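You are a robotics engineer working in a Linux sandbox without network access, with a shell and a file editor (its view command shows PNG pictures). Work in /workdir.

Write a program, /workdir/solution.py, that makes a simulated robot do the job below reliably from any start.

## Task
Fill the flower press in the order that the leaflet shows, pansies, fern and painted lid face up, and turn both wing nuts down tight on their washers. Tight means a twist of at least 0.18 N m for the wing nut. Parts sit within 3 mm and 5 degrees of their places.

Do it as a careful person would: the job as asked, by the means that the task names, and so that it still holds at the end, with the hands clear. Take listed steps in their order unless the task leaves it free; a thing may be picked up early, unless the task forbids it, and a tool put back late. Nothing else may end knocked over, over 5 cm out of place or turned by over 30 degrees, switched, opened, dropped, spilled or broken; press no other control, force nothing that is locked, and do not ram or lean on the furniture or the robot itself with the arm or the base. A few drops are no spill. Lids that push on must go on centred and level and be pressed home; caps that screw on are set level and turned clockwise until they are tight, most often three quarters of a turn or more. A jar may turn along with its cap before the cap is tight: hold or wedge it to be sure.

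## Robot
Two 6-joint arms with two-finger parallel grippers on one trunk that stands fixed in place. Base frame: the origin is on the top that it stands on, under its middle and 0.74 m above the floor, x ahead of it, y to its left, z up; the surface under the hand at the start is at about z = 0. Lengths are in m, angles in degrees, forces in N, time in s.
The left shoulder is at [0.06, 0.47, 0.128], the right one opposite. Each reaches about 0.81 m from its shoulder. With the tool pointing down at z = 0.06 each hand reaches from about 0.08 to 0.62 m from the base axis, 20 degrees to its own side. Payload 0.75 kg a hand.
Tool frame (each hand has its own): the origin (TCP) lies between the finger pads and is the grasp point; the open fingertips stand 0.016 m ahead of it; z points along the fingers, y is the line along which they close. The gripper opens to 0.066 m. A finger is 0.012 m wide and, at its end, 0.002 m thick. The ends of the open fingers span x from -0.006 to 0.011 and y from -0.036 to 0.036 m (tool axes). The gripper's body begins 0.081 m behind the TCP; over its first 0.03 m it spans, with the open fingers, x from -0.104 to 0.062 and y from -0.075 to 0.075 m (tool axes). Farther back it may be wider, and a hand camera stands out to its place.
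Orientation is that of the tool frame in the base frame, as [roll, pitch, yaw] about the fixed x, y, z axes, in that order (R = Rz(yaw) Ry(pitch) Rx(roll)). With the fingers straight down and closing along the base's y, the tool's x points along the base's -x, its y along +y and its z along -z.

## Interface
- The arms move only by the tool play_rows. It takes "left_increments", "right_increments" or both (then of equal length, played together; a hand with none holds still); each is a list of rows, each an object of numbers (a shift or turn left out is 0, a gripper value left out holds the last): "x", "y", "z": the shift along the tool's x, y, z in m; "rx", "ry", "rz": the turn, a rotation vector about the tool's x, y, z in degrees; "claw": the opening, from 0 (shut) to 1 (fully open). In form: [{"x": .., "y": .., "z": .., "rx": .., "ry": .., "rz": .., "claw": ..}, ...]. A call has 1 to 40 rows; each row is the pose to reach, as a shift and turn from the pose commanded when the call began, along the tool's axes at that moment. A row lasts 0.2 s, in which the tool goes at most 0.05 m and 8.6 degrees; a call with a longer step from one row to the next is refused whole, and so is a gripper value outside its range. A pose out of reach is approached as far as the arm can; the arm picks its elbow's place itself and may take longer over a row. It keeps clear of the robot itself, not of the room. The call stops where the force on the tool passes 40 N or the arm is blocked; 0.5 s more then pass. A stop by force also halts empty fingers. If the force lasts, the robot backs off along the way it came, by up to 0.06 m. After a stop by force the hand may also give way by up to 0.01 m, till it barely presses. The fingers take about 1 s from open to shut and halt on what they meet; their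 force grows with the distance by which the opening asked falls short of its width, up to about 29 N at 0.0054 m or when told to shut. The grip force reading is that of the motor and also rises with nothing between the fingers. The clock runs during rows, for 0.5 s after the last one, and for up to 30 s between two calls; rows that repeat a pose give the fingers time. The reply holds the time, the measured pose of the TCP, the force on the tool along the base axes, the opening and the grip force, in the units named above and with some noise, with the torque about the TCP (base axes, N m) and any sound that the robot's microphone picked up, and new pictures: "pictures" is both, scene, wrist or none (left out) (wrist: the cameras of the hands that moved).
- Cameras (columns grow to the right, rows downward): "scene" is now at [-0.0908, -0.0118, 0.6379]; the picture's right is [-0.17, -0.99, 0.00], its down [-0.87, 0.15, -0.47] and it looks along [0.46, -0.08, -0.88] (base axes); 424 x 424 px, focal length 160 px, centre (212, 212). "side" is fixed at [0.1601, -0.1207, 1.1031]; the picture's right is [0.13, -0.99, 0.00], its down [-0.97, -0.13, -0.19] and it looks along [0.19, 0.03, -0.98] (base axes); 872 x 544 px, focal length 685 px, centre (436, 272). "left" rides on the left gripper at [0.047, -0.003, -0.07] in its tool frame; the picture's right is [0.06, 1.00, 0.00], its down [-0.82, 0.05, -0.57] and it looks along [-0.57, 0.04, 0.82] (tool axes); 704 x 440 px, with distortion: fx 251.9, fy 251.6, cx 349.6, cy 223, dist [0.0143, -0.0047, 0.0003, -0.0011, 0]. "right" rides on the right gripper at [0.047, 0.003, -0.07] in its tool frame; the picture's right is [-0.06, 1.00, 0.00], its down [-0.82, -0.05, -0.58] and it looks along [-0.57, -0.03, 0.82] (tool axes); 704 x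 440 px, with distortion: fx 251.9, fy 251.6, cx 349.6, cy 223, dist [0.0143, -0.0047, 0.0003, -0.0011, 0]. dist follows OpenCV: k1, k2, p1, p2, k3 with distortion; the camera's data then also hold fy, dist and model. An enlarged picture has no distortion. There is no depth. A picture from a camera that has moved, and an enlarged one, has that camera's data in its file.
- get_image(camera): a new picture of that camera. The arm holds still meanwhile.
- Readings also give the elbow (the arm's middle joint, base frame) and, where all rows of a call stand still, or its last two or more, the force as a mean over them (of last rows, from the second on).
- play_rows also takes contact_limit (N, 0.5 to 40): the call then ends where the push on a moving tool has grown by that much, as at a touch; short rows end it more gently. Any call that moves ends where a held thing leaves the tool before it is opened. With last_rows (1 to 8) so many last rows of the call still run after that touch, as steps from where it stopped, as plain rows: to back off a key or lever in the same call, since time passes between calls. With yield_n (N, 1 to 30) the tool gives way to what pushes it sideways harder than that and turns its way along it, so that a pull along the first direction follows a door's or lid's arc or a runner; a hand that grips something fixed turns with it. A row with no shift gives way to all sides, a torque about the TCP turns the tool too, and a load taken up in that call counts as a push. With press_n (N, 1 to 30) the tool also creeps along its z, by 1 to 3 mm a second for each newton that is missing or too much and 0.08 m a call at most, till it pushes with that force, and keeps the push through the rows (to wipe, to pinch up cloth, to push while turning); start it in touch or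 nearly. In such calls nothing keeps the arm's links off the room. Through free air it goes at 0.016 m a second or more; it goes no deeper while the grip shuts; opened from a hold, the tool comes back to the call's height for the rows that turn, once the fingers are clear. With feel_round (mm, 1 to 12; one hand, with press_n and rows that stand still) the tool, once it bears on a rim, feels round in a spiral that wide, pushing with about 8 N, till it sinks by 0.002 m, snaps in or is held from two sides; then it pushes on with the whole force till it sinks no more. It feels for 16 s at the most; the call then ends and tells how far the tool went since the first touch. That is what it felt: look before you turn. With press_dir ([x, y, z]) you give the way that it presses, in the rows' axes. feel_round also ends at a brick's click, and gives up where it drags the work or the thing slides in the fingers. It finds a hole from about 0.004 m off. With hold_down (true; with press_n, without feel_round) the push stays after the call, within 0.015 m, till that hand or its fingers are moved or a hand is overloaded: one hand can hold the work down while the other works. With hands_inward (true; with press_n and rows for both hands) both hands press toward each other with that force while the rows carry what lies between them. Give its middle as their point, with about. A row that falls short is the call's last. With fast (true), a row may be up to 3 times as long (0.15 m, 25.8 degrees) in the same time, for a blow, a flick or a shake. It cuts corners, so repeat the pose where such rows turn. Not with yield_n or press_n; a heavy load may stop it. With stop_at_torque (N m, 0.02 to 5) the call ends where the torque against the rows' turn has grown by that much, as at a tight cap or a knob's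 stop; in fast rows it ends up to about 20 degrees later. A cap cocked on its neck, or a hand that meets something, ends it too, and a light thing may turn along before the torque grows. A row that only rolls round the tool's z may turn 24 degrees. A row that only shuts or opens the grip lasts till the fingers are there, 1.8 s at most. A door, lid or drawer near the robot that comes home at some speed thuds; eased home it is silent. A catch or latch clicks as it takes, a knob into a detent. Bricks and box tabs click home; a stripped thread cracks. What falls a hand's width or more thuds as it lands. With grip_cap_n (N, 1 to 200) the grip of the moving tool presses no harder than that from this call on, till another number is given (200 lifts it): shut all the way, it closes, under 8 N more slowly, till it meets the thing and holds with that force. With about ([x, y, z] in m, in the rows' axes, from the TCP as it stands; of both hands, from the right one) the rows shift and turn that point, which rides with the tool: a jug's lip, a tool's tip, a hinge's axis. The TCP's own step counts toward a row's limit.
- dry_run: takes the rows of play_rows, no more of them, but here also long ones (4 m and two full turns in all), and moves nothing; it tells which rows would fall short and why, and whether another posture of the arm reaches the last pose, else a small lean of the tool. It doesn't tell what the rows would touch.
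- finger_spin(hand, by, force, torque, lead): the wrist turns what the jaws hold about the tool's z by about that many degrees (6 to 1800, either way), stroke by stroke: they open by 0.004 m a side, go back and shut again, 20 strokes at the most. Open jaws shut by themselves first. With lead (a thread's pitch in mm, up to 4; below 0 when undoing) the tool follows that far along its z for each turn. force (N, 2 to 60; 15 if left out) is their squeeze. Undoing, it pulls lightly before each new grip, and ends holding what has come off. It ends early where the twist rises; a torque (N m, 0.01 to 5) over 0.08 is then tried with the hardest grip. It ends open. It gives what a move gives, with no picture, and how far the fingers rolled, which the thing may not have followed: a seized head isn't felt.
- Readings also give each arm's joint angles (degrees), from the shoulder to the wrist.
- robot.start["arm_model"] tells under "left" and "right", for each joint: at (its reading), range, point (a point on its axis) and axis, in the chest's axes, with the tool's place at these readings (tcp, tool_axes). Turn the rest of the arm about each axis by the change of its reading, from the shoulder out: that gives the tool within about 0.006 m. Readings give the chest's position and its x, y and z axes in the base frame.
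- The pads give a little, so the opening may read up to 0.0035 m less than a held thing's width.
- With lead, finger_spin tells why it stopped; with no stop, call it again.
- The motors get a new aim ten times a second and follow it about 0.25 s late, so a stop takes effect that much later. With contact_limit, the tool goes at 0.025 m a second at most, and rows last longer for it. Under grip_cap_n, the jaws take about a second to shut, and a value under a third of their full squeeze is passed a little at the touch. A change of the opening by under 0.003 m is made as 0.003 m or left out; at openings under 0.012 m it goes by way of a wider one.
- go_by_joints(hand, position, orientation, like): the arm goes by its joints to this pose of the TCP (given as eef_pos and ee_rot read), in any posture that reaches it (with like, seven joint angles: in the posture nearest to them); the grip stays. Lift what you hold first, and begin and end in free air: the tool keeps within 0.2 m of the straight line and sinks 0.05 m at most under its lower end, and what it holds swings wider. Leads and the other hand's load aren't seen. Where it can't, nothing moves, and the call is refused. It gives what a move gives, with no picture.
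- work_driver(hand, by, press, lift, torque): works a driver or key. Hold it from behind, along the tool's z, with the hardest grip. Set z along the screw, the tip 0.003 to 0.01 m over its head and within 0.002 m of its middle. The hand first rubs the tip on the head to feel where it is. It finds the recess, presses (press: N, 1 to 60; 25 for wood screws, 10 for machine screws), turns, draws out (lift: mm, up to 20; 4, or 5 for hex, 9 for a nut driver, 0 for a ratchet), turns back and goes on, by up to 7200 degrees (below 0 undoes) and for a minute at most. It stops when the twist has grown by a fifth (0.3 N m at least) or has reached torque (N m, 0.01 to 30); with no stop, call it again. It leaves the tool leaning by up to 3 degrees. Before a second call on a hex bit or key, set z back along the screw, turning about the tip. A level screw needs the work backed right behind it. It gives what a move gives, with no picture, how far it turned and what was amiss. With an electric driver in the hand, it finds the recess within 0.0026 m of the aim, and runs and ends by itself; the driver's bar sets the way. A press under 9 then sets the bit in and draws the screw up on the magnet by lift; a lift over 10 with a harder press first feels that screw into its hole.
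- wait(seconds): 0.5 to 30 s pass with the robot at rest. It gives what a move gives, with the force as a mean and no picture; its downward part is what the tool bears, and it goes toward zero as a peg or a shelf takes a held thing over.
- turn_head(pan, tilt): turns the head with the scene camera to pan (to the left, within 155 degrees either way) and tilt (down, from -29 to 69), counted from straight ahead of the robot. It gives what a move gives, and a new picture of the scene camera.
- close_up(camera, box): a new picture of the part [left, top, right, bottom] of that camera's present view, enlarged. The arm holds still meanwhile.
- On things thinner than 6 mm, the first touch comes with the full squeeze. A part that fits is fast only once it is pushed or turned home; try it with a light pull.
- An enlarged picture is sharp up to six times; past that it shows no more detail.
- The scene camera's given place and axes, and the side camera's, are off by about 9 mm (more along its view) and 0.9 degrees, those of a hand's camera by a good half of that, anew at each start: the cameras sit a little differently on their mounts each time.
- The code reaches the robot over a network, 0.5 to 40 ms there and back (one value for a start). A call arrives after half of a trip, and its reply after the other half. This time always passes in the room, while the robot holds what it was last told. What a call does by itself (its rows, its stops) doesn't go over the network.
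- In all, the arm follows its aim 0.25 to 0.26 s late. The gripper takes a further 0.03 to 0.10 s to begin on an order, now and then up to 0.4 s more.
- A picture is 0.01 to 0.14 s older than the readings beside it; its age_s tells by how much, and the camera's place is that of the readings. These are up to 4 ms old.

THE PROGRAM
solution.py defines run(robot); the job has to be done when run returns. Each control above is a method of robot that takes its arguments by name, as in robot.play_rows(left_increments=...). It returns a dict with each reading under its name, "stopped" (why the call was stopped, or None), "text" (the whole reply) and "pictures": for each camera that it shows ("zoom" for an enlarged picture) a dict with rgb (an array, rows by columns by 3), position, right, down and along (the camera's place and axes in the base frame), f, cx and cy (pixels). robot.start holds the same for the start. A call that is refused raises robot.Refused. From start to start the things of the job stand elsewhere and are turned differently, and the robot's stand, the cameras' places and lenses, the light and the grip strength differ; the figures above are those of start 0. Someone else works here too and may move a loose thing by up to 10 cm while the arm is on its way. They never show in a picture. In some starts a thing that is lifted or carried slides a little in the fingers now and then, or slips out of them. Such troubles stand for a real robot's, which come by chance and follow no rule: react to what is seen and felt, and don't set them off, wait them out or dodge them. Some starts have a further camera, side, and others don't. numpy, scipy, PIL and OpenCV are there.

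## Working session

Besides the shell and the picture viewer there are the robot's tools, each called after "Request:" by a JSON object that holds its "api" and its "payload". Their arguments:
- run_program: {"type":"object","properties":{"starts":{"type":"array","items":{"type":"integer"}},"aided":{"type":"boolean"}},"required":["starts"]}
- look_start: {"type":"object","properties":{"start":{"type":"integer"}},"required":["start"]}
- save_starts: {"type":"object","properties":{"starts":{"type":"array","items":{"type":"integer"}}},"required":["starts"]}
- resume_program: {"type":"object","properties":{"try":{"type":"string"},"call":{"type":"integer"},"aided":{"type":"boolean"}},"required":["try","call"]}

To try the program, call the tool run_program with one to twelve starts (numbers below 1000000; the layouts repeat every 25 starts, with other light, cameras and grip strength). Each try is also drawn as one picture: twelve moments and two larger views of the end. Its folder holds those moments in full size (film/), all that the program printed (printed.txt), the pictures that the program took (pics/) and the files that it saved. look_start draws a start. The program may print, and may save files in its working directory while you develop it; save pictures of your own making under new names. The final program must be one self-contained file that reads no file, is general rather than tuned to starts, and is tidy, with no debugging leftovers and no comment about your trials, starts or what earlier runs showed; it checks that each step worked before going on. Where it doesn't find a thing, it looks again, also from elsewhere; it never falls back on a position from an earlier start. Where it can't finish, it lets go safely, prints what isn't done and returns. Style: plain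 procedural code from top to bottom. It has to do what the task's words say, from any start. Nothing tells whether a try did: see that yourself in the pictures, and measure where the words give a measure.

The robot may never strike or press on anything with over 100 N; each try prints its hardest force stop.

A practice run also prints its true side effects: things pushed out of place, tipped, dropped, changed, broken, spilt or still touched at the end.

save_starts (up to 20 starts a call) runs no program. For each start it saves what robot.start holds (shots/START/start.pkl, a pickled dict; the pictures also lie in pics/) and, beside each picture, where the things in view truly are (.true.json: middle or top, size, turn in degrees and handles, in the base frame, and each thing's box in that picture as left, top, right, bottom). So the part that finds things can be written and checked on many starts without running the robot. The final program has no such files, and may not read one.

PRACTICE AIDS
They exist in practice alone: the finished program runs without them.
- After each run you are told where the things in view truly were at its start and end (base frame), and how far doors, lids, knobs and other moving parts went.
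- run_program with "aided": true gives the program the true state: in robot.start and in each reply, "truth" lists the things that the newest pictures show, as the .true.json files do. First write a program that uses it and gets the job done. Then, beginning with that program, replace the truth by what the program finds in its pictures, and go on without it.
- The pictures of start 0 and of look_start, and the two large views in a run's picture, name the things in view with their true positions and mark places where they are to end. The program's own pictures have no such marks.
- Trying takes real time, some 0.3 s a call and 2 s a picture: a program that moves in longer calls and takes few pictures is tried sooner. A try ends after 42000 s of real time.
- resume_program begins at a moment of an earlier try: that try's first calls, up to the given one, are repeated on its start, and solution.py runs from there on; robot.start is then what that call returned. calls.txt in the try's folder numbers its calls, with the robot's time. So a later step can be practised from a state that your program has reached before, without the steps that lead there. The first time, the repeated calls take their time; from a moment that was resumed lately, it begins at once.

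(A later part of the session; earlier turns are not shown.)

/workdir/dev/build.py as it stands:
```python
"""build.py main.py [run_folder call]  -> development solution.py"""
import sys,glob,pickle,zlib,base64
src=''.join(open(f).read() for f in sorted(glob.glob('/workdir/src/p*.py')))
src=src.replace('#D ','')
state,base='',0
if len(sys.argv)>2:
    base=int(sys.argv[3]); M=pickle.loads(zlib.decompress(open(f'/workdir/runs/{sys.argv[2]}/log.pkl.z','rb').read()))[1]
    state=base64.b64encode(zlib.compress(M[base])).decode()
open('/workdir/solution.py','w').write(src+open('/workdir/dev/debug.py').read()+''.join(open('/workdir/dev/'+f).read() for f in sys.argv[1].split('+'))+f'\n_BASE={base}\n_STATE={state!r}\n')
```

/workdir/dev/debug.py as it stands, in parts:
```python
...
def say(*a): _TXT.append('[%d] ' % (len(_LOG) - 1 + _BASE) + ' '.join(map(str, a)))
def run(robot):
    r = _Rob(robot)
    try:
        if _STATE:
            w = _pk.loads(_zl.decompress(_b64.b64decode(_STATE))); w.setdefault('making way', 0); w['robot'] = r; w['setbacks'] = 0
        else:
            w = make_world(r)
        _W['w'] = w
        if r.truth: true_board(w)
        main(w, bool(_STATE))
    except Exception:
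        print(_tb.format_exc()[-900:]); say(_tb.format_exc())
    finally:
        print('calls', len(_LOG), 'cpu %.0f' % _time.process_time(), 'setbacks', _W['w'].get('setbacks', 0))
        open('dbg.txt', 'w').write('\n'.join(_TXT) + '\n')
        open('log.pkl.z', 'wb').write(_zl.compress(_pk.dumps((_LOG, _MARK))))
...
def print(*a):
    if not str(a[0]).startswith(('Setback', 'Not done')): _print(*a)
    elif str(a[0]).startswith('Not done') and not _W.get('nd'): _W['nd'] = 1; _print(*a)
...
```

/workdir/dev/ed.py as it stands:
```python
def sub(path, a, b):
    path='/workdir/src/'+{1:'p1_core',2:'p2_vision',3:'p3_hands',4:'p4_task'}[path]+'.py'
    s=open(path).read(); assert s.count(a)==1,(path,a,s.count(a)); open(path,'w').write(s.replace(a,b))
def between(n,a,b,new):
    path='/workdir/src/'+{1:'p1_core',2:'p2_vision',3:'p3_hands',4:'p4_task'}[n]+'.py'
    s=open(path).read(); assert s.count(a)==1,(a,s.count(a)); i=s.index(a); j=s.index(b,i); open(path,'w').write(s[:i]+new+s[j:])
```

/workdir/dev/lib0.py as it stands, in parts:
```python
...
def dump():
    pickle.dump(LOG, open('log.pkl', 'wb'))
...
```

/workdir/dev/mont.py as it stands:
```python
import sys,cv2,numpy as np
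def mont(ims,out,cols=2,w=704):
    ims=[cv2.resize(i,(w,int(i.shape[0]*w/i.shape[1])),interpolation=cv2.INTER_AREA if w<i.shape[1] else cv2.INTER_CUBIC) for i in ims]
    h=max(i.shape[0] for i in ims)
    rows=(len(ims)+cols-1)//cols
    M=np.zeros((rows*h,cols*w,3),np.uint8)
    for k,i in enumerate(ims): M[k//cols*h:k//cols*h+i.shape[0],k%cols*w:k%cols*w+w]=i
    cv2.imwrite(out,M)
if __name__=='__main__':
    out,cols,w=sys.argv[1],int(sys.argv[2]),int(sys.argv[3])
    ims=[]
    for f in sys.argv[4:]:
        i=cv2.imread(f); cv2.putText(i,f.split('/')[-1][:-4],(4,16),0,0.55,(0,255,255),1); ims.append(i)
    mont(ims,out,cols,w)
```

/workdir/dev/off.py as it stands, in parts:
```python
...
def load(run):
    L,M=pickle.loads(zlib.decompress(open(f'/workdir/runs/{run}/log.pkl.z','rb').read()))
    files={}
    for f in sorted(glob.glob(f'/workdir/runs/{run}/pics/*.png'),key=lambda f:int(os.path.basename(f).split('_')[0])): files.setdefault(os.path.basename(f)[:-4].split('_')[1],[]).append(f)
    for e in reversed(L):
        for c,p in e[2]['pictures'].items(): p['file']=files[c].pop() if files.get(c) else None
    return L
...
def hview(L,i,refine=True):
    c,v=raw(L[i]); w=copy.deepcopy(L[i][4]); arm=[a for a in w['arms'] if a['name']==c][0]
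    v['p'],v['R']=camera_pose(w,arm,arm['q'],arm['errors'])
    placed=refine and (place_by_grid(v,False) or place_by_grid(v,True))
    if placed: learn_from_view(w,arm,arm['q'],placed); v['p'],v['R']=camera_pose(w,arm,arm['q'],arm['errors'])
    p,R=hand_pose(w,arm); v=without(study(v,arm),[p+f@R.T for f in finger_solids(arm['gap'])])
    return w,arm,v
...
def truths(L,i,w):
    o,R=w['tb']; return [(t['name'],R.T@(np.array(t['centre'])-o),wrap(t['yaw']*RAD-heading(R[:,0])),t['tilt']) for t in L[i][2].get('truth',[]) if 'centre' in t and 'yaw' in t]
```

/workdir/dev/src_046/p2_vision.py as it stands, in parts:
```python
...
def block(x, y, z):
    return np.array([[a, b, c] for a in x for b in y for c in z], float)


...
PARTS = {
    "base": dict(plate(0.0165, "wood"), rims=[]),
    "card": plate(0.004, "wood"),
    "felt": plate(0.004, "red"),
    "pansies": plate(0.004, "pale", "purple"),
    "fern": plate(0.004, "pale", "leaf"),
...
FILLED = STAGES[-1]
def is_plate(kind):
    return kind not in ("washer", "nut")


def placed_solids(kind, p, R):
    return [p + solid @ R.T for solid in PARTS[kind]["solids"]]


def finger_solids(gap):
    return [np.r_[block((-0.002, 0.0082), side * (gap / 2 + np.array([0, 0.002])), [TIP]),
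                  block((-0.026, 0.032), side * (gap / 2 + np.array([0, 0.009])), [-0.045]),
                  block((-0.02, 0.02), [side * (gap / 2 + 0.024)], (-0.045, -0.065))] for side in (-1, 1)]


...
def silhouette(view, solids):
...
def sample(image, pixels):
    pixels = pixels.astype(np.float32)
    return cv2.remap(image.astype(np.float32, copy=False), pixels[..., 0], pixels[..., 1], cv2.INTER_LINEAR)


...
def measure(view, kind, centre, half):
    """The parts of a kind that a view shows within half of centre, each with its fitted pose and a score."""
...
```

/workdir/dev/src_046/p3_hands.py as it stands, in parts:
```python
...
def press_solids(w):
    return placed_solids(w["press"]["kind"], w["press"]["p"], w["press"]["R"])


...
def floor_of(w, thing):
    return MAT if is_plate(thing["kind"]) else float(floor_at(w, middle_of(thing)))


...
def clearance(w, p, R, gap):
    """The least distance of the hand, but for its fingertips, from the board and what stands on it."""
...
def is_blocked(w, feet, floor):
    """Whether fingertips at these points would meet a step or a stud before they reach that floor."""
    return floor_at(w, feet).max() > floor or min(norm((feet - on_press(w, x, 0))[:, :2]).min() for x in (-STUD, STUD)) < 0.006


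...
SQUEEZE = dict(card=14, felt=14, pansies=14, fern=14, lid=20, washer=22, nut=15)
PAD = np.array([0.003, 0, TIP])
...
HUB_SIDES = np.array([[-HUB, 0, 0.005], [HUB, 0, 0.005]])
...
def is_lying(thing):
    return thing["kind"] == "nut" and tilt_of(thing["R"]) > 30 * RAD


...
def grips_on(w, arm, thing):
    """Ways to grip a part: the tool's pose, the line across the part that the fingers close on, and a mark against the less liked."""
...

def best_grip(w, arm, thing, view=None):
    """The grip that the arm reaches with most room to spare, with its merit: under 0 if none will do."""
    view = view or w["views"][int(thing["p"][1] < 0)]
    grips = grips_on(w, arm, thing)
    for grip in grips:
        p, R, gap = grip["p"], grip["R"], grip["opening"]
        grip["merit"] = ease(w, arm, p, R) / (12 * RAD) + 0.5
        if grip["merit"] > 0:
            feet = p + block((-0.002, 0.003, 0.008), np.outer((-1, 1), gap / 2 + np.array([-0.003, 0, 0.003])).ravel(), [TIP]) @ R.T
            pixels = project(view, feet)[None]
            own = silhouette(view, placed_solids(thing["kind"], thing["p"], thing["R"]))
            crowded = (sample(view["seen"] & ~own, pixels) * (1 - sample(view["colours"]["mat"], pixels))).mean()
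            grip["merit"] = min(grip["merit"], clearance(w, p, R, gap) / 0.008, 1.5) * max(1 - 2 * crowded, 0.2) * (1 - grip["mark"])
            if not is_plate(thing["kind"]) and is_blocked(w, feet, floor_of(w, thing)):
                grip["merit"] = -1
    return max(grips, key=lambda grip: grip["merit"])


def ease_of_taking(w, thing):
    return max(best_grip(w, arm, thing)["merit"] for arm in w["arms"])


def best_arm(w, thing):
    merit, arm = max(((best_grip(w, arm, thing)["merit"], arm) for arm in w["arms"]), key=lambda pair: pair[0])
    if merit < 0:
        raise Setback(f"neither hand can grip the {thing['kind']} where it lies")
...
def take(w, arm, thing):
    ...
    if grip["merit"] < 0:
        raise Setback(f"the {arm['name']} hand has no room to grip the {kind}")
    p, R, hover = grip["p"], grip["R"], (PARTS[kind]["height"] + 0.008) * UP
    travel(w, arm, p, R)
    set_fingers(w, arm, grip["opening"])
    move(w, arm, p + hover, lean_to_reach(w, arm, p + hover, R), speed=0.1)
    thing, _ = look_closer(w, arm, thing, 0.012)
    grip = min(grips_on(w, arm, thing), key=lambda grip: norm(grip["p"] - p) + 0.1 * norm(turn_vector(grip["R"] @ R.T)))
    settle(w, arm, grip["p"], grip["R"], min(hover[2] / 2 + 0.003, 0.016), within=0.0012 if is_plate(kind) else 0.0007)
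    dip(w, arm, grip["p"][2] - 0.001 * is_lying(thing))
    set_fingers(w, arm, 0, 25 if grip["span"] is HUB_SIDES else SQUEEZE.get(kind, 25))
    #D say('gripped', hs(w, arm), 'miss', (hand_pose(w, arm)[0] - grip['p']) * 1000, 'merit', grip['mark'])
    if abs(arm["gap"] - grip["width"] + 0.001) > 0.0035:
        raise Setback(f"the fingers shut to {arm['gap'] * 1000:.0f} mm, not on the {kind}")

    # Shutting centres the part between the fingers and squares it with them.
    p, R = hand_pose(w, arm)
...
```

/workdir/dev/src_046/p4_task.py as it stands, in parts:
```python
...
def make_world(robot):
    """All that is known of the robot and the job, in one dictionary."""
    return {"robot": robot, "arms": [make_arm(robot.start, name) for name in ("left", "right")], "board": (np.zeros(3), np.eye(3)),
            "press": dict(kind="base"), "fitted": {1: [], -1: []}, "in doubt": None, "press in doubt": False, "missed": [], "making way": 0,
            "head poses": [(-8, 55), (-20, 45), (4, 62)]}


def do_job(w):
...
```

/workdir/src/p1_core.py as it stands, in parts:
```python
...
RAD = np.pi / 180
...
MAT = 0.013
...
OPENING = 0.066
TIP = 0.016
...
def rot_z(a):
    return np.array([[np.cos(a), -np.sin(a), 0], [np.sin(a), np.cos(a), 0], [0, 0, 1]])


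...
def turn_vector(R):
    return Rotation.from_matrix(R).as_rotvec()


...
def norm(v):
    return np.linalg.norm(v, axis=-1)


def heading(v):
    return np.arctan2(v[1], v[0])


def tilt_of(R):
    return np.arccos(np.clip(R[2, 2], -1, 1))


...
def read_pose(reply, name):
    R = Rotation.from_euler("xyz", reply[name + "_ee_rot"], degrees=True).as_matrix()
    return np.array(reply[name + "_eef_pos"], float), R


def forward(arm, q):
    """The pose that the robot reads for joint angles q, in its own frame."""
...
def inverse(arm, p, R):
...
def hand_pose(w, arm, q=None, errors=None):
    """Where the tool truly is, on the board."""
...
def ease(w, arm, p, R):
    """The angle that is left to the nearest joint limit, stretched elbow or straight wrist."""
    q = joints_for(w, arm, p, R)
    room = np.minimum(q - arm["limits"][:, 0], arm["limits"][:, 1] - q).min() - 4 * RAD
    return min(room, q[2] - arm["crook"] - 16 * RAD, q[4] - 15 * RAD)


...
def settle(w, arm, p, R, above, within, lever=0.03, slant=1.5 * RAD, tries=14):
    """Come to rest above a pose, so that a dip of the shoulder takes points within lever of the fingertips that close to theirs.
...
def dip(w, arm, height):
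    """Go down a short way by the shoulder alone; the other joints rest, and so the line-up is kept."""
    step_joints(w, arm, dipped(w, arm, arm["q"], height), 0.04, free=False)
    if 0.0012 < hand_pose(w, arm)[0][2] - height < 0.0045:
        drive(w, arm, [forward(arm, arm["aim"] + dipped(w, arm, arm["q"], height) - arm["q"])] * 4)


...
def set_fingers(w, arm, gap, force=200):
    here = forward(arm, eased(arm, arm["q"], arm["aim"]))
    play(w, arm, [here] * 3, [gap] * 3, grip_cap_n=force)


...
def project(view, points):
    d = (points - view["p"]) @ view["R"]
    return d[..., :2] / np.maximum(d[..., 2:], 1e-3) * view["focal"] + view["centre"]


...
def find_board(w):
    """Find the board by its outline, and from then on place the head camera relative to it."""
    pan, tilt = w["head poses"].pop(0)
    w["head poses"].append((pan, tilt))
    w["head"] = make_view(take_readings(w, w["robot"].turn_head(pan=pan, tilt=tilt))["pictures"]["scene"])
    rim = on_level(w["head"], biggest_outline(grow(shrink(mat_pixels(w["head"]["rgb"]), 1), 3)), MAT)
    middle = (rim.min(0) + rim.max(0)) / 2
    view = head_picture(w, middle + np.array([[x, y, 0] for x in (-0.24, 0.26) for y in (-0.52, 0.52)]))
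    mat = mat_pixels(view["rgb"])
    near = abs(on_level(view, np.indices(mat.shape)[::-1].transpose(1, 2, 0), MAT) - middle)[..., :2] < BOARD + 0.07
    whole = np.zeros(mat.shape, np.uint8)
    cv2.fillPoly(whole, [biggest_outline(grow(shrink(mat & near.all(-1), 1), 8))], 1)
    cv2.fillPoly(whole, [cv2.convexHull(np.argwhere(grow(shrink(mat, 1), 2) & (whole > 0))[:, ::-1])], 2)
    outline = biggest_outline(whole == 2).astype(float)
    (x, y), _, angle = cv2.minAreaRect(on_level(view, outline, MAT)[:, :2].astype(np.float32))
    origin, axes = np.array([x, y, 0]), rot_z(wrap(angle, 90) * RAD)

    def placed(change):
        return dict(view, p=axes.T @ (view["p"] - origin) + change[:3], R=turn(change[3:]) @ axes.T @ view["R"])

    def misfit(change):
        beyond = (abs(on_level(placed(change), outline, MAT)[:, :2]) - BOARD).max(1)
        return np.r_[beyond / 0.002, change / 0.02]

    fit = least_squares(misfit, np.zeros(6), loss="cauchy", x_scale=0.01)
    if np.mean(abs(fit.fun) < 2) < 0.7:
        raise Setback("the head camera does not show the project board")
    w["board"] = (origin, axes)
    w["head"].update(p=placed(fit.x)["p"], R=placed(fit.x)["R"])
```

View /workdir/pics/a1.png

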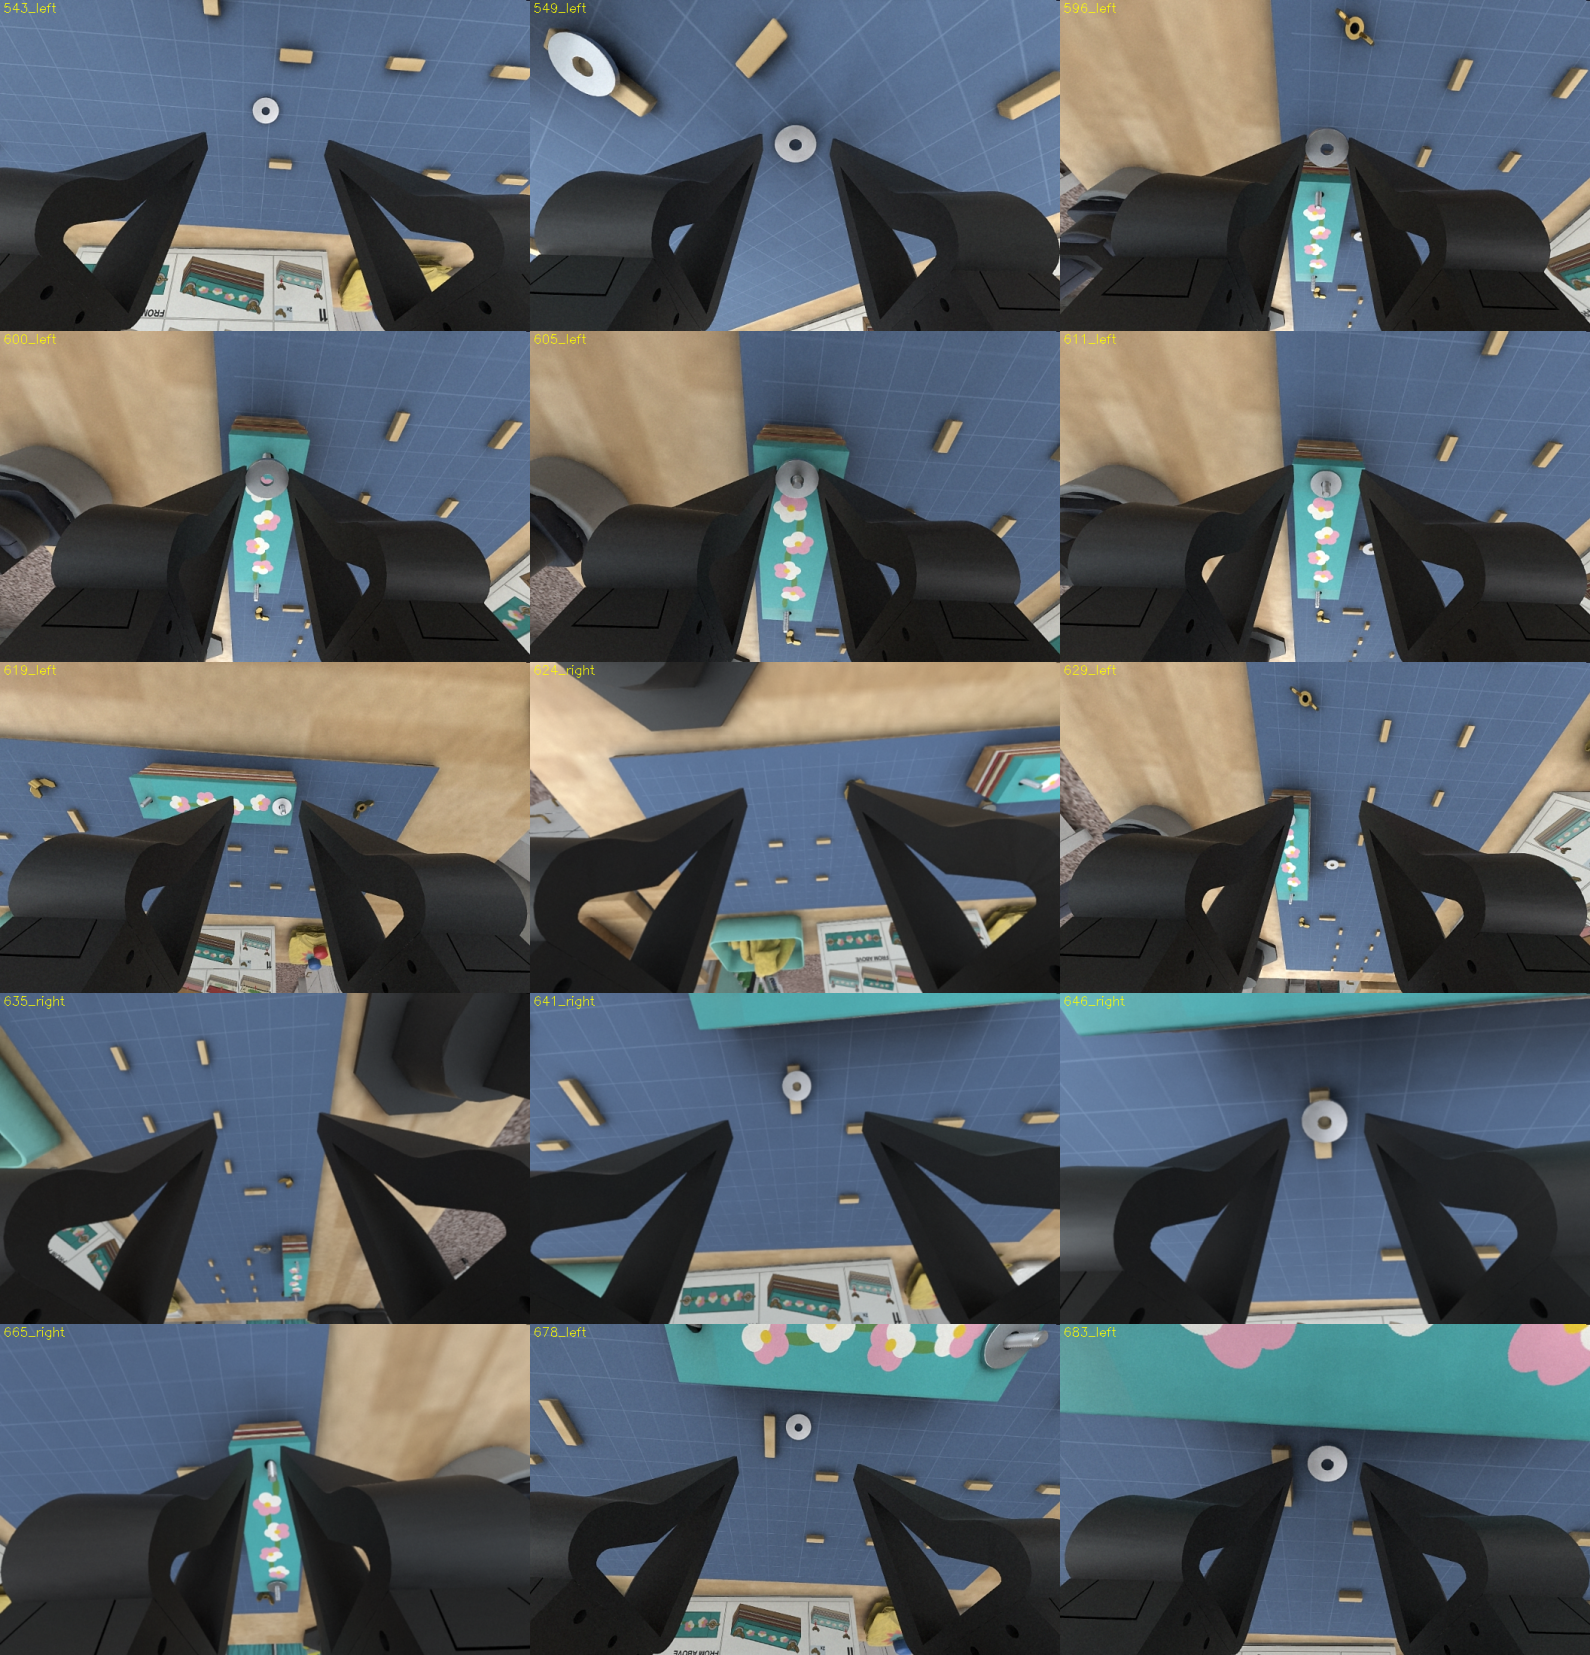

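```bash
cd /workdir && python3 - <<'E'
import re
for s in (5009,):
    c=[l.split() for l in open(f'runs/046_start{s}/calls.txt')]
    s=''.join(dict(play_rows='p',go_by_joints='J',wait='w',get_image='I',close_up='Z',turn_head='T')[x[-1]] for x in c)
    for m in re.finditer('Jp{1,3}J',s): print(m.start()+1,c[m.start()][1],s[max(0,m.start()-25):m.start()],m.group(),s[m.end():m.end()+8])
E
ls runs/046_start5009/pics | grep png | sort -n | head -60 | tr '\n' ' '
```

```text
2 4.4 p JpJ TZpwIpwI
59 123.5 pwIppwIpJZZpppwIpppwIpppp JppJ pppJZZpp
655 1204.9 wIppppppppppppppppppppppp JpJ pppJZZpp
800 1488.7 pppJppwIppppppppppppppppp JpJ pppJZZpp
837 1560.7 IpppppppwIppppppppppppppp JpJ pppJ
000_left.png 000_right.png 000_scene.png 000_side.png 006_scene.png 007_zoom.png 010_left.png 014_left.png 018_left.png 022_left.png 027_left.png 033_right.png 037_right.png 041_right.png 045_right.png 050_right.png 054_zoom.png 055_zoom.png 062_right.png 068_right.png 084_zoom.png 085_zoom.png 092_right.png 098_right.png 107_right.png 119_zoom.png 120_zoom.png 125_right.png 130_right.png 138_right.png 150_zoom.png 151_zoom.png 156_right.png 161_right.png 173_right.png 183_zoom.png 184_zoom.png 190_left.png 196_left.png 204_left.png 208_left.png 213_left.png 219_left.png 224_zoom.png 225_zoom.png 229_right.png 235_right.png 243_right.png 246_right.png 251_right.png 257_right.png 261_zoom.png 262_zoom.png 268_right.png 273_right.png 281_right.png 284_right.png 288_right.png 294_right.png 299_zoom.png 
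```

```bash
cd /workdir && P=runs/046_start5009/pics; sed -n 44,64p runs/046_start5009/calls.txt | tr '\n' ';'; python3 dev/mont.py pics/a1.png 2 780 $P/062_right.png $P/068_right.png $P/092_right.png $P/098_right.png; python3 - <<'E'
import json
for n in ('062','068','092','098'):
    j=json.load(open(f'/workdir/runs/046_start5009/pics/{n}_right.json')); print(n,{k:j[k] for k in j if k in('position','along','right')})
E
```

```text
44 86.8 s close_up;45 96.8 s play_rows;46 102.3 s play_rows;47 105.7 s play_rows;48 106.7 s wait;49 106.8 s get_image;50 110.0 s play_rows;51 111.2 s play_rows;52 113.9 s play_rows;53 115.0 s wait;54 115.0 s get_image;55 117.6 s play_rows;56 119.5 s play_rows;57 121.6 s play_rows;58 122.8 s play_rows;59 123.5 s go_by_joints;60 124.7 s play_rows;61 126.6 s play_rows;62 127.4 s go_by_joints;63 128.5 s play_rows;64 134.1 s play_rows;062 {'position': [0.284, -0.3636, 0.1884], 'right': [0.0492, -0.9979, -0.0424], 'along': [-0.5628, 0.0074, -0.8266]}
068 {'position': [0.2588, -0.3662, 0.1379], 'right': [-0.0304, -0.9971, -0.0691], 'along': [-0.287, 0.0749, -0.955]}
092 {'position': [0.2853, -0.3644, 0.1877], 'right': [0.0314, -0.9988, -0.04], 'along': [-0.569, 0.0151, -0.8222]}
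098 {'position': [0.2607, -0.3659, 0.1382], 'right': [0.0367, -0.9971, -0.0654], 'along': [-0.2893, 0.0521, -0.9558]}
```

View /workdir/pics/a1.png

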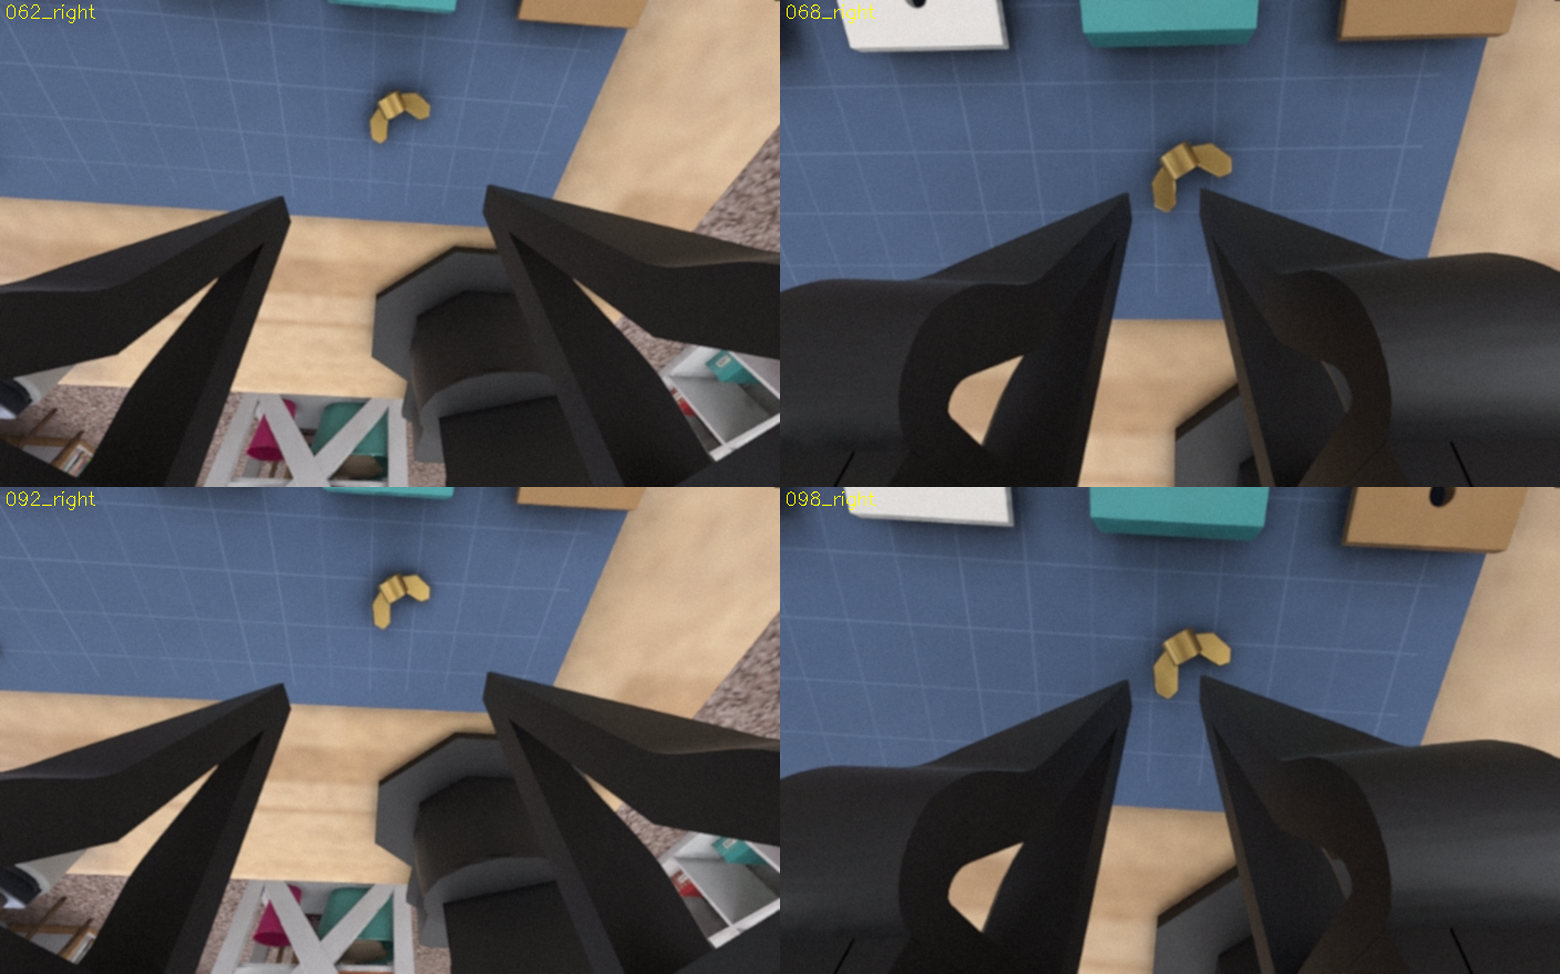

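```bash
cd /workdir && cat > dev/t88.py <<'E'
exec(open('dev/off.py').read())
rows=[]
for run in sorted(os.path.basename(d) for pat in ('045','040','039','035') for d in glob.glob(f'runs/{pat}_*')):
    L,M=pickle.loads(zlib.decompress(open(f'/workdir/runs/{run}/log.pkl.z','rb').read()))
    snap=None
    for k,e in enumerate(L):
        if e[4]: snap=e[4]
        if e[0]=='play_rows' and 'dip' in e[3] and ('take' in e[3] or 'set_down' in e[3]) and 'dip' not in L[k+1][3]:
            n='left' if 'left_increments' in e[1] else 'right'; arm=[a for a in snap['arms'] if a['name']==n][0]
            q=inverse(arm,*read_pose(e[2],n)); p,R=hand_pose(snap,arm,q)
            low=min((p+s@R.T)[:,2].min() for s in finger_solids(e[2][n+'_finger_gap']))
            r=norm((forward(arm,q)[0]-arm['shoulder'])[:2])
            rows.append((r,e[2][n+'_wrist_force'][2],(low-MAT)*1000,bool(e[2]['stopped']),'take' in e[3],run,k,'dip' in L[k-1][3],norm(np.array(e[2][n+'_wrist_force']))))
pickle.dump(rows,open('dev/t88.pkl','wb'))
for lo,hi in ((0,.2),(.2,.25),(.25,.3),(.3,.4),(.4,.5),(.5,.7)):
    for name,sel in (('floor',lambda x:x[2]<1.5),('free',lambda x:x[2]>3)):
        s=[x for x in rows if lo<=x[0]<hi and sel(x) and x[4]]
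        if s: print(lo,hi,name,len(s),'Fz',np.percentile([x[1] for x in s],[0,50,90,100]),'|F|max %.0f'%max(x[8] for x in s),'low',np.percentile([x[2] for x in s],[0,50,100]),'second push',sum(x[7] for x in s))
print([x for x in rows if x[3] or x[8]>28])
E
python3 dev/t88.py
```

```text
0.2 0.25 floor 3 Fz [10.4 12.5 13.1 13.3] |F|max 17 low [0.3 0.3 0.5] second push 3
0.2 0.25 free 4 Fz [ 2.5  5.  21.7 28.7] |F|max 34 low [ 5.9  9.7 10.7] second push 0
0.25 0.3 floor 25 Fz [ 1.5  8.2 11.7 14.5] |F|max 18 low [0.  0.6 1.5] second push 14
0.25 0.3 free 27 Fz [-0.1  1.8  3.1  4.7] |F|max 7 low [4.5 5.9 6.8] second push 5
0.3 0.4 floor 56 Fz [-0.4  3.4  9.4 11.6] |F|max 13 low [-13.3   0.5   1.5] second push 23
0.3 0.4 free 165 Fz [-1.2  1.9  3.4  4.4] |F|max 9 low [3.5 6.  7.4] second push 12
0.4 0.5 floor 22 Fz [1.9 5.8 8.5 9.8] |F|max 12 low [-0.1  0.4  1.2] second push 16
0.4 0.5 free 71 Fz [-1.   2.1  3.6  4.6] |F|max 13 low [ 3.1  5.8 58.1] second push 13
0.5 0.7 floor 16 Fz [-1.8  5.3 10.4 12. ] |F|max 22 low [-0.5  0.7  1.3] second push 11
0.5 0.7 free 72 Fz [-1.2  2.2  3.9  5. ] |F|max 20 low [3.1 5.2 7. ] second push 9
[(np.float64(0.21324511717739292), 5.2, np.float64(10.661420657879344), True, True, '040_start34', 60, False, np.float64(5.310367218940701)), (np.float64(0.2148707751184419), 4.7, np.float64(10.171031920428819), True, True, '040_start34', 84, False, np.float64(4.87749935930288)), (np.float64(0.2401680245161707), 28.7, np.float64(9.264323171245962), False, True, '045_start101', 56, False, np.float64(33.55085691901177))]
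```

```bash
cd /workdir && cat > dev/t89.py <<'E'
exec(open('dev/off.py').read())
ims=[]
for run,k in (('045_start101',56),('040_start34',60),('040_start34',84)):
    L=load(run); j=k
    while not L[j][2]['pictures']: j-=1
    w,arm,v=hview(L,j)
    T=sorted([t for t in truths(L,j,w) if 'nut' in t[0]],key=lambda t:norm(t[1]-hand_pose(w,arm)[0]))[0]
    nut=max(measure(v,'nut',np.r_[T[1][:2],MAT],0.012),key=lambda t:t['score'])
    im=np.full((500,500,3),255,np.uint8); f=lambda P:np.round((np.c_[-(P[:,1]-T[1][1]),-(P[:,0]-T[1][0])]*7000+250)).astype(np.int32)
    for s in placed_solids('nut',nut['p'],nut['R']): cv2.fillConvexPoly(im,cv2.convexHull(f(s)),(60,180,220))
    for i in range(j+1,k+1):
        q=inverse(arm,*read_pose(L[i][2],arm['name'])); p,R=hand_pose(w,arm,q); gap=L[i][2][arm['name']+'_finger_gap']
        print(run,i,L[i][3][2:5],p*1000,'tips z',(p+R@PAD)[2]*1000-13,'gap',gap*1000,L[i][2][arm['name']+'_wrist_force'])
        for side in (1,-1): cv2.polylines(im,[cv2.convexHull(f(p+block((-0.002,0.0082),side*(gap/2+np.array([0,0.002])),[TIP])@R.T))],True,(0,0,255) if i==k else (200,120,0),1)
    for g in grips_on(w,arm,nut):
        if norm(g['p']-p)<0.014 and norm(turn_vector(g['R']@R.T))<0.2:
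            for side in (1,-1): cv2.polylines(im,[cv2.convexHull(f(g['p']+block((-0.002,0.0082),side*(gap/2+np.array([0,0.002])),[TIP])@g['R'].T))],True,(0,160,0),2)
    print('roll',np.arcsin(nut['R'][2,1])/RAD); ims.append(im)
mont(ims,'pics/a1.png',3,500)
E
python3 dev/t89.py
```

```text
045_start101 55 ['step_joints', 'settle', 'take'] [-156.1 -200.1   44.7] tips z 17.840056085210797 gap 23.400000000000002 [-0.2, -0.4, -2.7]
045_start101 56 ['step_joints', 'dip', 'take'] [-154.  -202.1   37.9] tips z 10.865807664465624 gap 24.1 [-8.6, -15.1, 28.7]
roll 1.5941954701617251
040_start34 55 ['step_joints', 'settle', 'take'] [-129.5 -317.4   45.2] tips z 18.46977130409876 gap 22.700000000000003 [3.7, 3.7, 0.2]
040_start34 56 ['step_joints', 'settle', 'take'] [-129.6 -317.6   45.1] tips z 18.356079178258778 gap 22.700000000000003 [4.2, 2.2, -3.2]
040_start34 57 ['step_joints', 'settle', 'take'] [-131.2 -317.3   44.4] tips z 17.649605290779345 gap 22.700000000000003 [3.6, 3.7, -3.7]
040_start34 58 ['step_joints', 'settle', 'take'] [-132.2 -319.    44.1] tips z 17.220878565935045 gap 22.700000000000003 [1.9, -0.2, -3.7]
040_start34 59 ['step_joints', 'settle', 'take'] [-131.1 -318.8   44.5] tips z 17.747722662298415 gap 22.700000000000003 [-0.1, -1.2, -1.3]
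040_start34 60 ['step_joints', 'dip', 'take'] [-129.8 -320.1   39.2] tips z 12.303218962278311 gap 23.400000000000002 [-0.4, 1.0, 5.2]
roll 0.5285853052315826
040_start34 82 ['step_joints', 'settle', 'take'] [-129.6 -318.8   45.3] tips z 18.581197106079525 gap 23.400000000000002 [-0.7, 0.7, -3.6]
040_start34 83 ['step_joints', 'settle', 'take'] [-128.3 -319.    45.9] tips z 19.209228873804904 gap 23.400000000000002 [0.6, 2.9, -0.4]
040_start34 84 ['step_joints', 'dip', 'take'] [-128.  -320.    39.1] tips z 12.201663997153087 gap 23.8 [1.3, 0.1, 4.7]
roll -18.00747147348387
```

View /workdir/pics/a1.png

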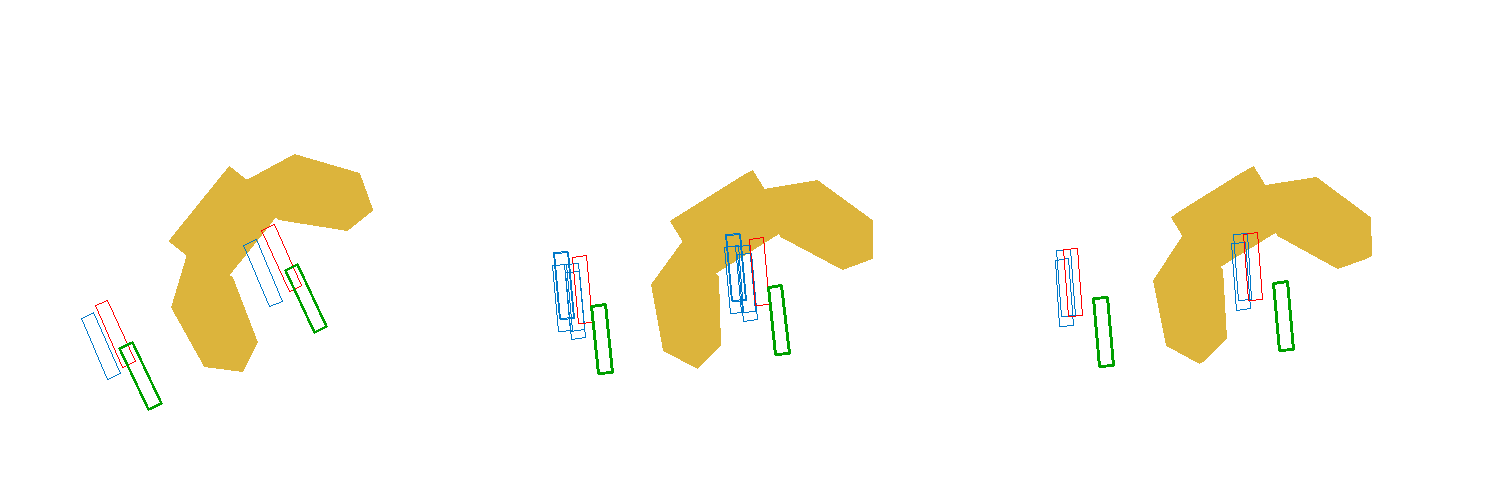

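```bash
cd /workdir && cat > dev/e47.py <<'E'
import sys; sys.path.insert(0,'dev')
from ed import *
between(3,'def best_grip(w, arm, thing, view=None):','def ease_of_taking','''def best_grip(w, arm, thing, view=None):
    """The grip that the arm reaches with most room to spare, with its merit: under 0 if none will do.

    A grip counts less where the fingertips would land on something, or where it has failed before.
    """
    wariness, least = (2, 0.2) if view is None or is_plate(thing["kind"]) else (5, 0.01)
    view = view or w["views"][int(thing["p"][1] < 0)]
    others = view["seen"] & ~silhouette(view, placed_solids(thing["kind"], thing["p"], thing["R"]))
    covered = others * (1 - view["colours"]["mat"]) * (floor_of(w, thing) == MAT)
    grips = grips_on(w, arm, thing)
    for grip in grips:
        p, R, gap = grip["p"], grip["R"], grip["opening"]
        grip["merit"] = ease(w, arm, p, R) / (12 * RAD) + 0.5
        if grip["merit"] > 0:
            feet = p + block((-0.002, 0.003, 0.008), np.outer((-1, 1), gap / 2 + np.array([-0.003, 0, 0.003])).ravel(), [TIP]) @ R.T
            bare = max(1 - wariness * sample(covered, project(view, feet)[None]).mean(), least)
            failures = sum(name == arm["name"] and norm(p - place) < 0.015 and abs(R[:, 1] @ closing) > 0.9 for name, place, closing in w["failed grips"])
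            grip["merit"] = min(grip["merit"], clearance(w, p, R, gap) / 0.008, 1.5) * bare * (1 - grip["mark"]) * 0.4 ** failures
            if not is_plate(thing["kind"]) and is_blocked(w, feet, floor_of(w, thing)):
                grip["merit"] = -1
    #D if 'colours' in view and wariness > 2: say('merits', arm['name'], ['%.2f/%.0f/%.0f' % (g['merit'], heading(-g['R'][:, 0]) / RAD, tilt_of(-g['R']) / RAD) for g in sorted(grips, key=lambda g: -g['merit'])[:6]])
    return max(grips, key=lambda grip: grip["merit"])


''')
between(3,'''    settle(w, arm, grip["p"], grip["R"], min(hover[2] / 2''','''    #D say('gripped\'''','''
    # A dip swings the fingers toward the shoulder, the more the nearer they are to it; by a lying nut there is little room for that.
    folded = is_lying(thing) and norm((forward(arm, arm["q"])[0] - arm["shoulder"])[:2]) < 0.28
    settle(w, arm, grip["p"], grip["R"], 0.006 if folded else min(hover[2] / 2 + 0.003, 0.016), within=0.0012 if is_plate(kind) else 0.0007)
    w["failed grips"].append((arm["name"], grip["p"], grip["R"][:, 1]))
    low = is_lying(thing) or thing["p"][2] + PARTS[kind]["height"] < floor_of(w, thing) + 0.006
    dip(w, arm, grip["p"][2] - 0.001 * low)
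    set_fingers(w, arm, 0, 25 if grip["span"] is HUB_SIDES else SQUEEZE.get(kind, 25))
''')
sub(3,'''mm, not on the {kind}")

    # Shutting''','''mm, not on the {kind}")
    w["failed grips"].pop()

    # Shutting''')
sub(4,'''"missed": [], "making way": 0,
            "head poses"''','''"missed": [], "failed grips": [],
            "making way": 0, "head poses"''')
E
python3 dev/e47.py && sed -n '/^def take/,/Shutting/p' src/p3_hands.py; sed -i "s/w.setdefault('making way', 0);/w.setdefault('making way', 0); w.setdefault('failed grips', []);/" dev/debug.py; cat dev/m0.py; cat dev/m_drop.py; python3 - <<'E'
import os
for s in (5000,):
    c=[l.split() for l in open(f'/workdir/runs/046_start{s}/calls.txt')]
    pc=[x for x in c if x[-1] in('get_image','close_up','turn_head')]
    fs=sorted([f for f in os.listdir(f'/workdir/runs/046_start{s}/pics') if f.endswith('png') and not f.startswith('000')],key=lambda f:int(f.split('_')[0]))
    print([(a[0],b[:-4]) for a,b in zip(pc,fs) if 500<int(b.split('_')[0])<700])
E
```

```text
def take(w, arm, thing):
    """Look at a part from far and from near, grip it and make sure that it is held."""
    kind = thing["kind"]
    grip = best_grip(w, arm, thing)
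    set_fingers(w, arm, OPENING)
    travel(w, arm, grip["p"], tool_down(heading(-grip["R"][:, 0])))
    thing, view = look_closer(w, arm, thing, 0.06)
    grip = best_grip(w, arm, thing, view)
    if grip["merit"] < 0:
        raise Setback(f"the {arm['name']} hand has no room to grip the {kind}")
    p, R, hover = grip["p"], grip["R"], (PARTS[kind]["height"] + 0.008) * UP
    travel(w, arm, p, R)
    set_fingers(w, arm, grip["opening"])
    move(w, arm, p + hover, lean_to_reach(w, arm, p + hover, R), speed=0.1)
    thing, _ = look_closer(w, arm, thing, 0.012)
    grip = min(grips_on(w, arm, thing), key=lambda grip: norm(grip["p"] - p) + 0.1 * norm(turn_vector(grip["R"] @ R.T)))

    # A dip swings the fingers toward the shoulder, the more the nearer they are to it; by a lying nut there is little room for that.
    folded = is_lying(thing) and norm((forward(arm, arm["q"])[0] - arm["shoulder"])[:2]) < 0.28
    settle(w, arm, grip["p"], grip["R"], 0.006 if folded else min(hover[2] / 2 + 0.003, 0.016), within=0.0012 if is_plate(kind) else 0.0007)
    w["failed grips"].append((arm["name"], grip["p"], grip["R"][:, 1]))
    low = is_lying(thing) or thing["p"][2] + PARTS[kind]["height"] < floor_of(w, thing) + 0.006
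    dip(w, arm, grip["p"][2] - 0.001 * low)
    set_fingers(w, arm, 0, 25 if grip["span"] is HUB_SIDES else SQUEEZE.get(kind, 25))
    #D say('gripped', hs(w, arm), 'miss', (hand_pose(w, arm)[0] - grip['p']) * 1000, 'merit', grip['mark'])
    if abs(arm["gap"] - grip["width"] + 0.001) > 0.0035:
        raise Setback(f"the fingers shut to {arm['gap'] * 1000:.0f} mm, not on the {kind}")
    w["failed grips"].pop()

    # Shutting centres the part between the fingers and squares it with them.


_thread_on = thread_on
def thread_on(w, arm):
    kind = arm["held"]["kind"]; plan = _DROPS.get((kind, arm["side"]))
    if not plan: return _thread_on(w, arm)
    x, y, z, yaw, lean = plan.pop(0); w["in doubt"] = (arm, kind)
    p = w["press"]["p"] * [1, 1, 0] + w["press"]["R"] @ [x, y, z]; R = tool_down(yaw * RAD, lean * RAD)
    travel(w, arm, p, R); move(w, arm, p - R @ arm["held"]["p"], R, speed=0.06); let_go(w, arm)
    say('DROPPED', kind, x, y, z, trs(w, kind, fresh=arm["name"], near=p))
    raise Setback("dropped on purpose")
_MAXSET = 26
_DROPS = {("washer", 1): [(0.035, 0.005, 0.075, -90, 0), (0.13, 0.065, 0.02, -90, 0)], ("washer", -1): [(-0.11, 0.0, 0.09, 90, 0)],
          ("nut", 1): [(0.03, 0, 0.082, -60, 40), (0.14, 0.07, 0.03, -90, 40)], ("nut", -1): [(-0.122, 0.0, 0.07, 90, 35), (-0.05, -0.05, 0.07, 180, 35)]}
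[('455', '504_right'), ('459', '508_zoom'), ('460', '509_zoom'), ('464', '513_right'), ('469', '518_right'), ('475', '525_right'), ('487', '537_zoom'), ('488', '538_zoom'), ('492', '543_left'), ('498', '549_left'), ('517', '568_zoom'), ('518', '569_zoom'), ('522', '574_left'), ('527', '579_left'), ('538', '590_left'), ('541', '593_left'), ('544', '596_left'), ('547', '600_left'), ('552', '605_left'), ('558', '611_left'), ('562', '615_zoom'), ('563', '616_zoom'), ('566', '619_left'), ('571', '624_right'), ('576', '629_left'), ('581', '635_right'), ('587', '641_right'), ('592', '646_right'), ('606', '660_zoom'), ('607', '661_zoom'), ('610', '665_right'), ('618', '673_zoom'), ('619', '674_zoom'), ('623', '678_left'), ('628', '683_left'), ('639', '694_zoom'), ('640', '695_zoom')]
```

```bash
cd /workdir && python3 - <<'E'
import sys; sys.path.insert(0,'dev')
from ed import *
sub(3,'''    others = view["seen"] & ~silhouette(view, placed_solids(thing["kind"], thing["p"], thing["R"]))
    covered = others * (1 - view["colours"]["mat"]) * (floor_of(w, thing) == MAT)
''','''    known = placed_solids(thing["kind"], thing["p"], thing["R"]) + press_solids(w) * (not is_plate(thing["kind"]))
    covered = (view["seen"] & ~silhouette(view, known)) * (1 - view["colours"]["mat"]) * (floor_of(w, thing) == MAT)
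''')
E
cat > dev/m_5000.py <<'E'

def main(w, resumed):
    w["press"]["kind"] = FILLED; w["fitted"][1].append("washer")
    for arm in w["arms"]:
        set_fingers(w, arm, OPENING)
    global left_to_do
    _l = left_to_do
    left_to_do = lambda w: _l(w)[:-5]
    do_job(w)
def true_board(w):
    if 'tb' not in w:
        w['tb'] = (np.array([0.378, -0.141, 0]), rot_z(0.1 * RAD))
    return w['tb']
E
python3 dev/build.py m0.py+m_5000.py; sed -n 612,620p runs/046_start5000/calls.txt
```

```text
612 1078.9 s go_by_joints
613 1080.7 s play_rows
614 1081.4 s go_by_joints
615 1082.7 s play_rows
616 1086.6 s play_rows
617 1087.3 s go_by_joints
618 1087.3 s close_up
619 1087.4 s close_up
620 1093.0 s play_rows
```

Request:
{"api": "resume_program", "payload": {"try": "046_start5000", "call": 617, "aided": true}}

```text
start 5000: the program crashed; ended at 1087 s after 0 calls; force stops 0; side effects: none; picture: runs/047_start5000/film.png
truly, at the start (base frame, m): flower press base middle [0.438, -0.142, 0.05], turned 125.0 degrees; corrugated card middle [0.398, 0.015, 0.023], turned -180.0 degrees; pansy blotter middle [0.398, -0.381, 0.023], turned -180.0 degrees; felt pad middle [0.398, -0.297, 0.023], turned -180.0 degrees; corrugated card middle [0.398, 0.183, 0.023], turned -180.0 degrees; fern blotter middle [0.398, 0.099, 0.023], turned -180.0 degrees; felt pad middle [0.397, 0.267, 0.023], turned -180.0 degrees; corrugated card middle [0.399, -0.549, 0.023], turned -180.0 degrees; painted press lid middle [0.398, -0.465, 0.027], turned -180.0 degrees; thick washer middle [0.308, -0.046, 0.023], turned 90.0 degrees; thick washer middle [0.308, -0.236, 0.023], turned 90.0 degrees; wing nut middle [0.257, -0.189, 0.02], turned -97.0 degrees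; wing nut middle [0.251, -0.259, 0.02], turned 125.0 degrees; flower press project board middle [0.378, -0.141, 0.011], turned -90.0 degrees; red cloth weight middle [0.663, 0.238, 0.05], turned 90.0 degrees; folded baby t-shirt middle [0.696, 0.238, 0.03], turned 91.0 degrees
truly, at the end (base frame, m): flower press base middle [0.232, 0.003, 0.05], turned 90.0 degrees; corrugated card middle [0.233, 0.003, 0.032], turned 90.0 degrees; pansy blotter middle [0.233, 0.003, 0.036], turned -90.0 degrees; felt pad middle [0.233, 0.002, 0.04], turned -89.0 degrees; corrugated card middle [0.233, 0.005, 0.044], turned 91.0 degrees; fern blotter middle [0.233, 0.003, 0.048], turned -89.0 degrees; felt pad middle [0.233, 0.004, 0.051], turned -89.0 degrees; corrugated card middle [0.233, 0.005, 0.055], turned -90.0 degrees; painted press lid middle [0.233, 0.002, 0.063], turned -89.0 degrees; thick washer middle [0.298, -0.019, 0.015], turned -38.0 degrees; thick washer middle [0.231, 0.083, 0.071], turned -134.0 degrees; wing nut middle [0.251, 0.21, 0.023], turned 149.0 degrees; wing nut middle [0.25, -0.257, 0.02], turned 125.0 degrees; dress form middle [0.65, 0.62, 0.424], turned to -0.0 degrees (shut 0.0, open 360.0)
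truly, parts that move: dress form turns from 0 (shut) to 360 (open) degrees: -0 at the start, -0 to -0 on the way, -0 at the end
Traceback (most recent call last):
  File "solution.py", line 1881, in run
    w = make_world(r)
  File "solution.py", line 1808, in make_world
    return {"robot": robot, "arms": [make_arm(robot.start, name) for name in ("left", "right")], "board": (np.zeros(3), np.eye(3)),
                                     ~~~~~~~~^^^^^^^^^^^^^^^^^^^
  File "solution.py", line 98, in make_arm
    view = make_view(start["pictures"][name])
                     ~~~~~~~~~~~~~~~~~^^^^^^
KeyError: 'left'

Traceback (most recent call last):
  File "solution.py", line 1888, in run
    print('calls', len(_LOG), 'cpu %.0f' % _time.process_time(), 'setbacks', _W['w'].get('setbacks', 0))
                                                                             ~~^^^^^
KeyError: 'w'
```

```bash
cd /workdir && python3 - <<'E'
s=open('dev/debug.py').read()
s=s.replace("""            w = make_world(r)
""","""            if 'left' not in r.start.get('pictures', {}):
                r.start = dict(r.start, **r.wait(seconds=0.5)); r.start['pictures'] = {c: r.get_image(camera=c)['pictures'][c] for c in ('left', 'right')}
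            w = make_world(r)
""").replace("if r.truth: true_board(w)","if r.truth or r.last.get('truth'): true_board(w)")
open('dev/debug.py','w').write(s)
E
python3 dev/build.py m0.py+m_5000.py
```

```text
(no output)
```

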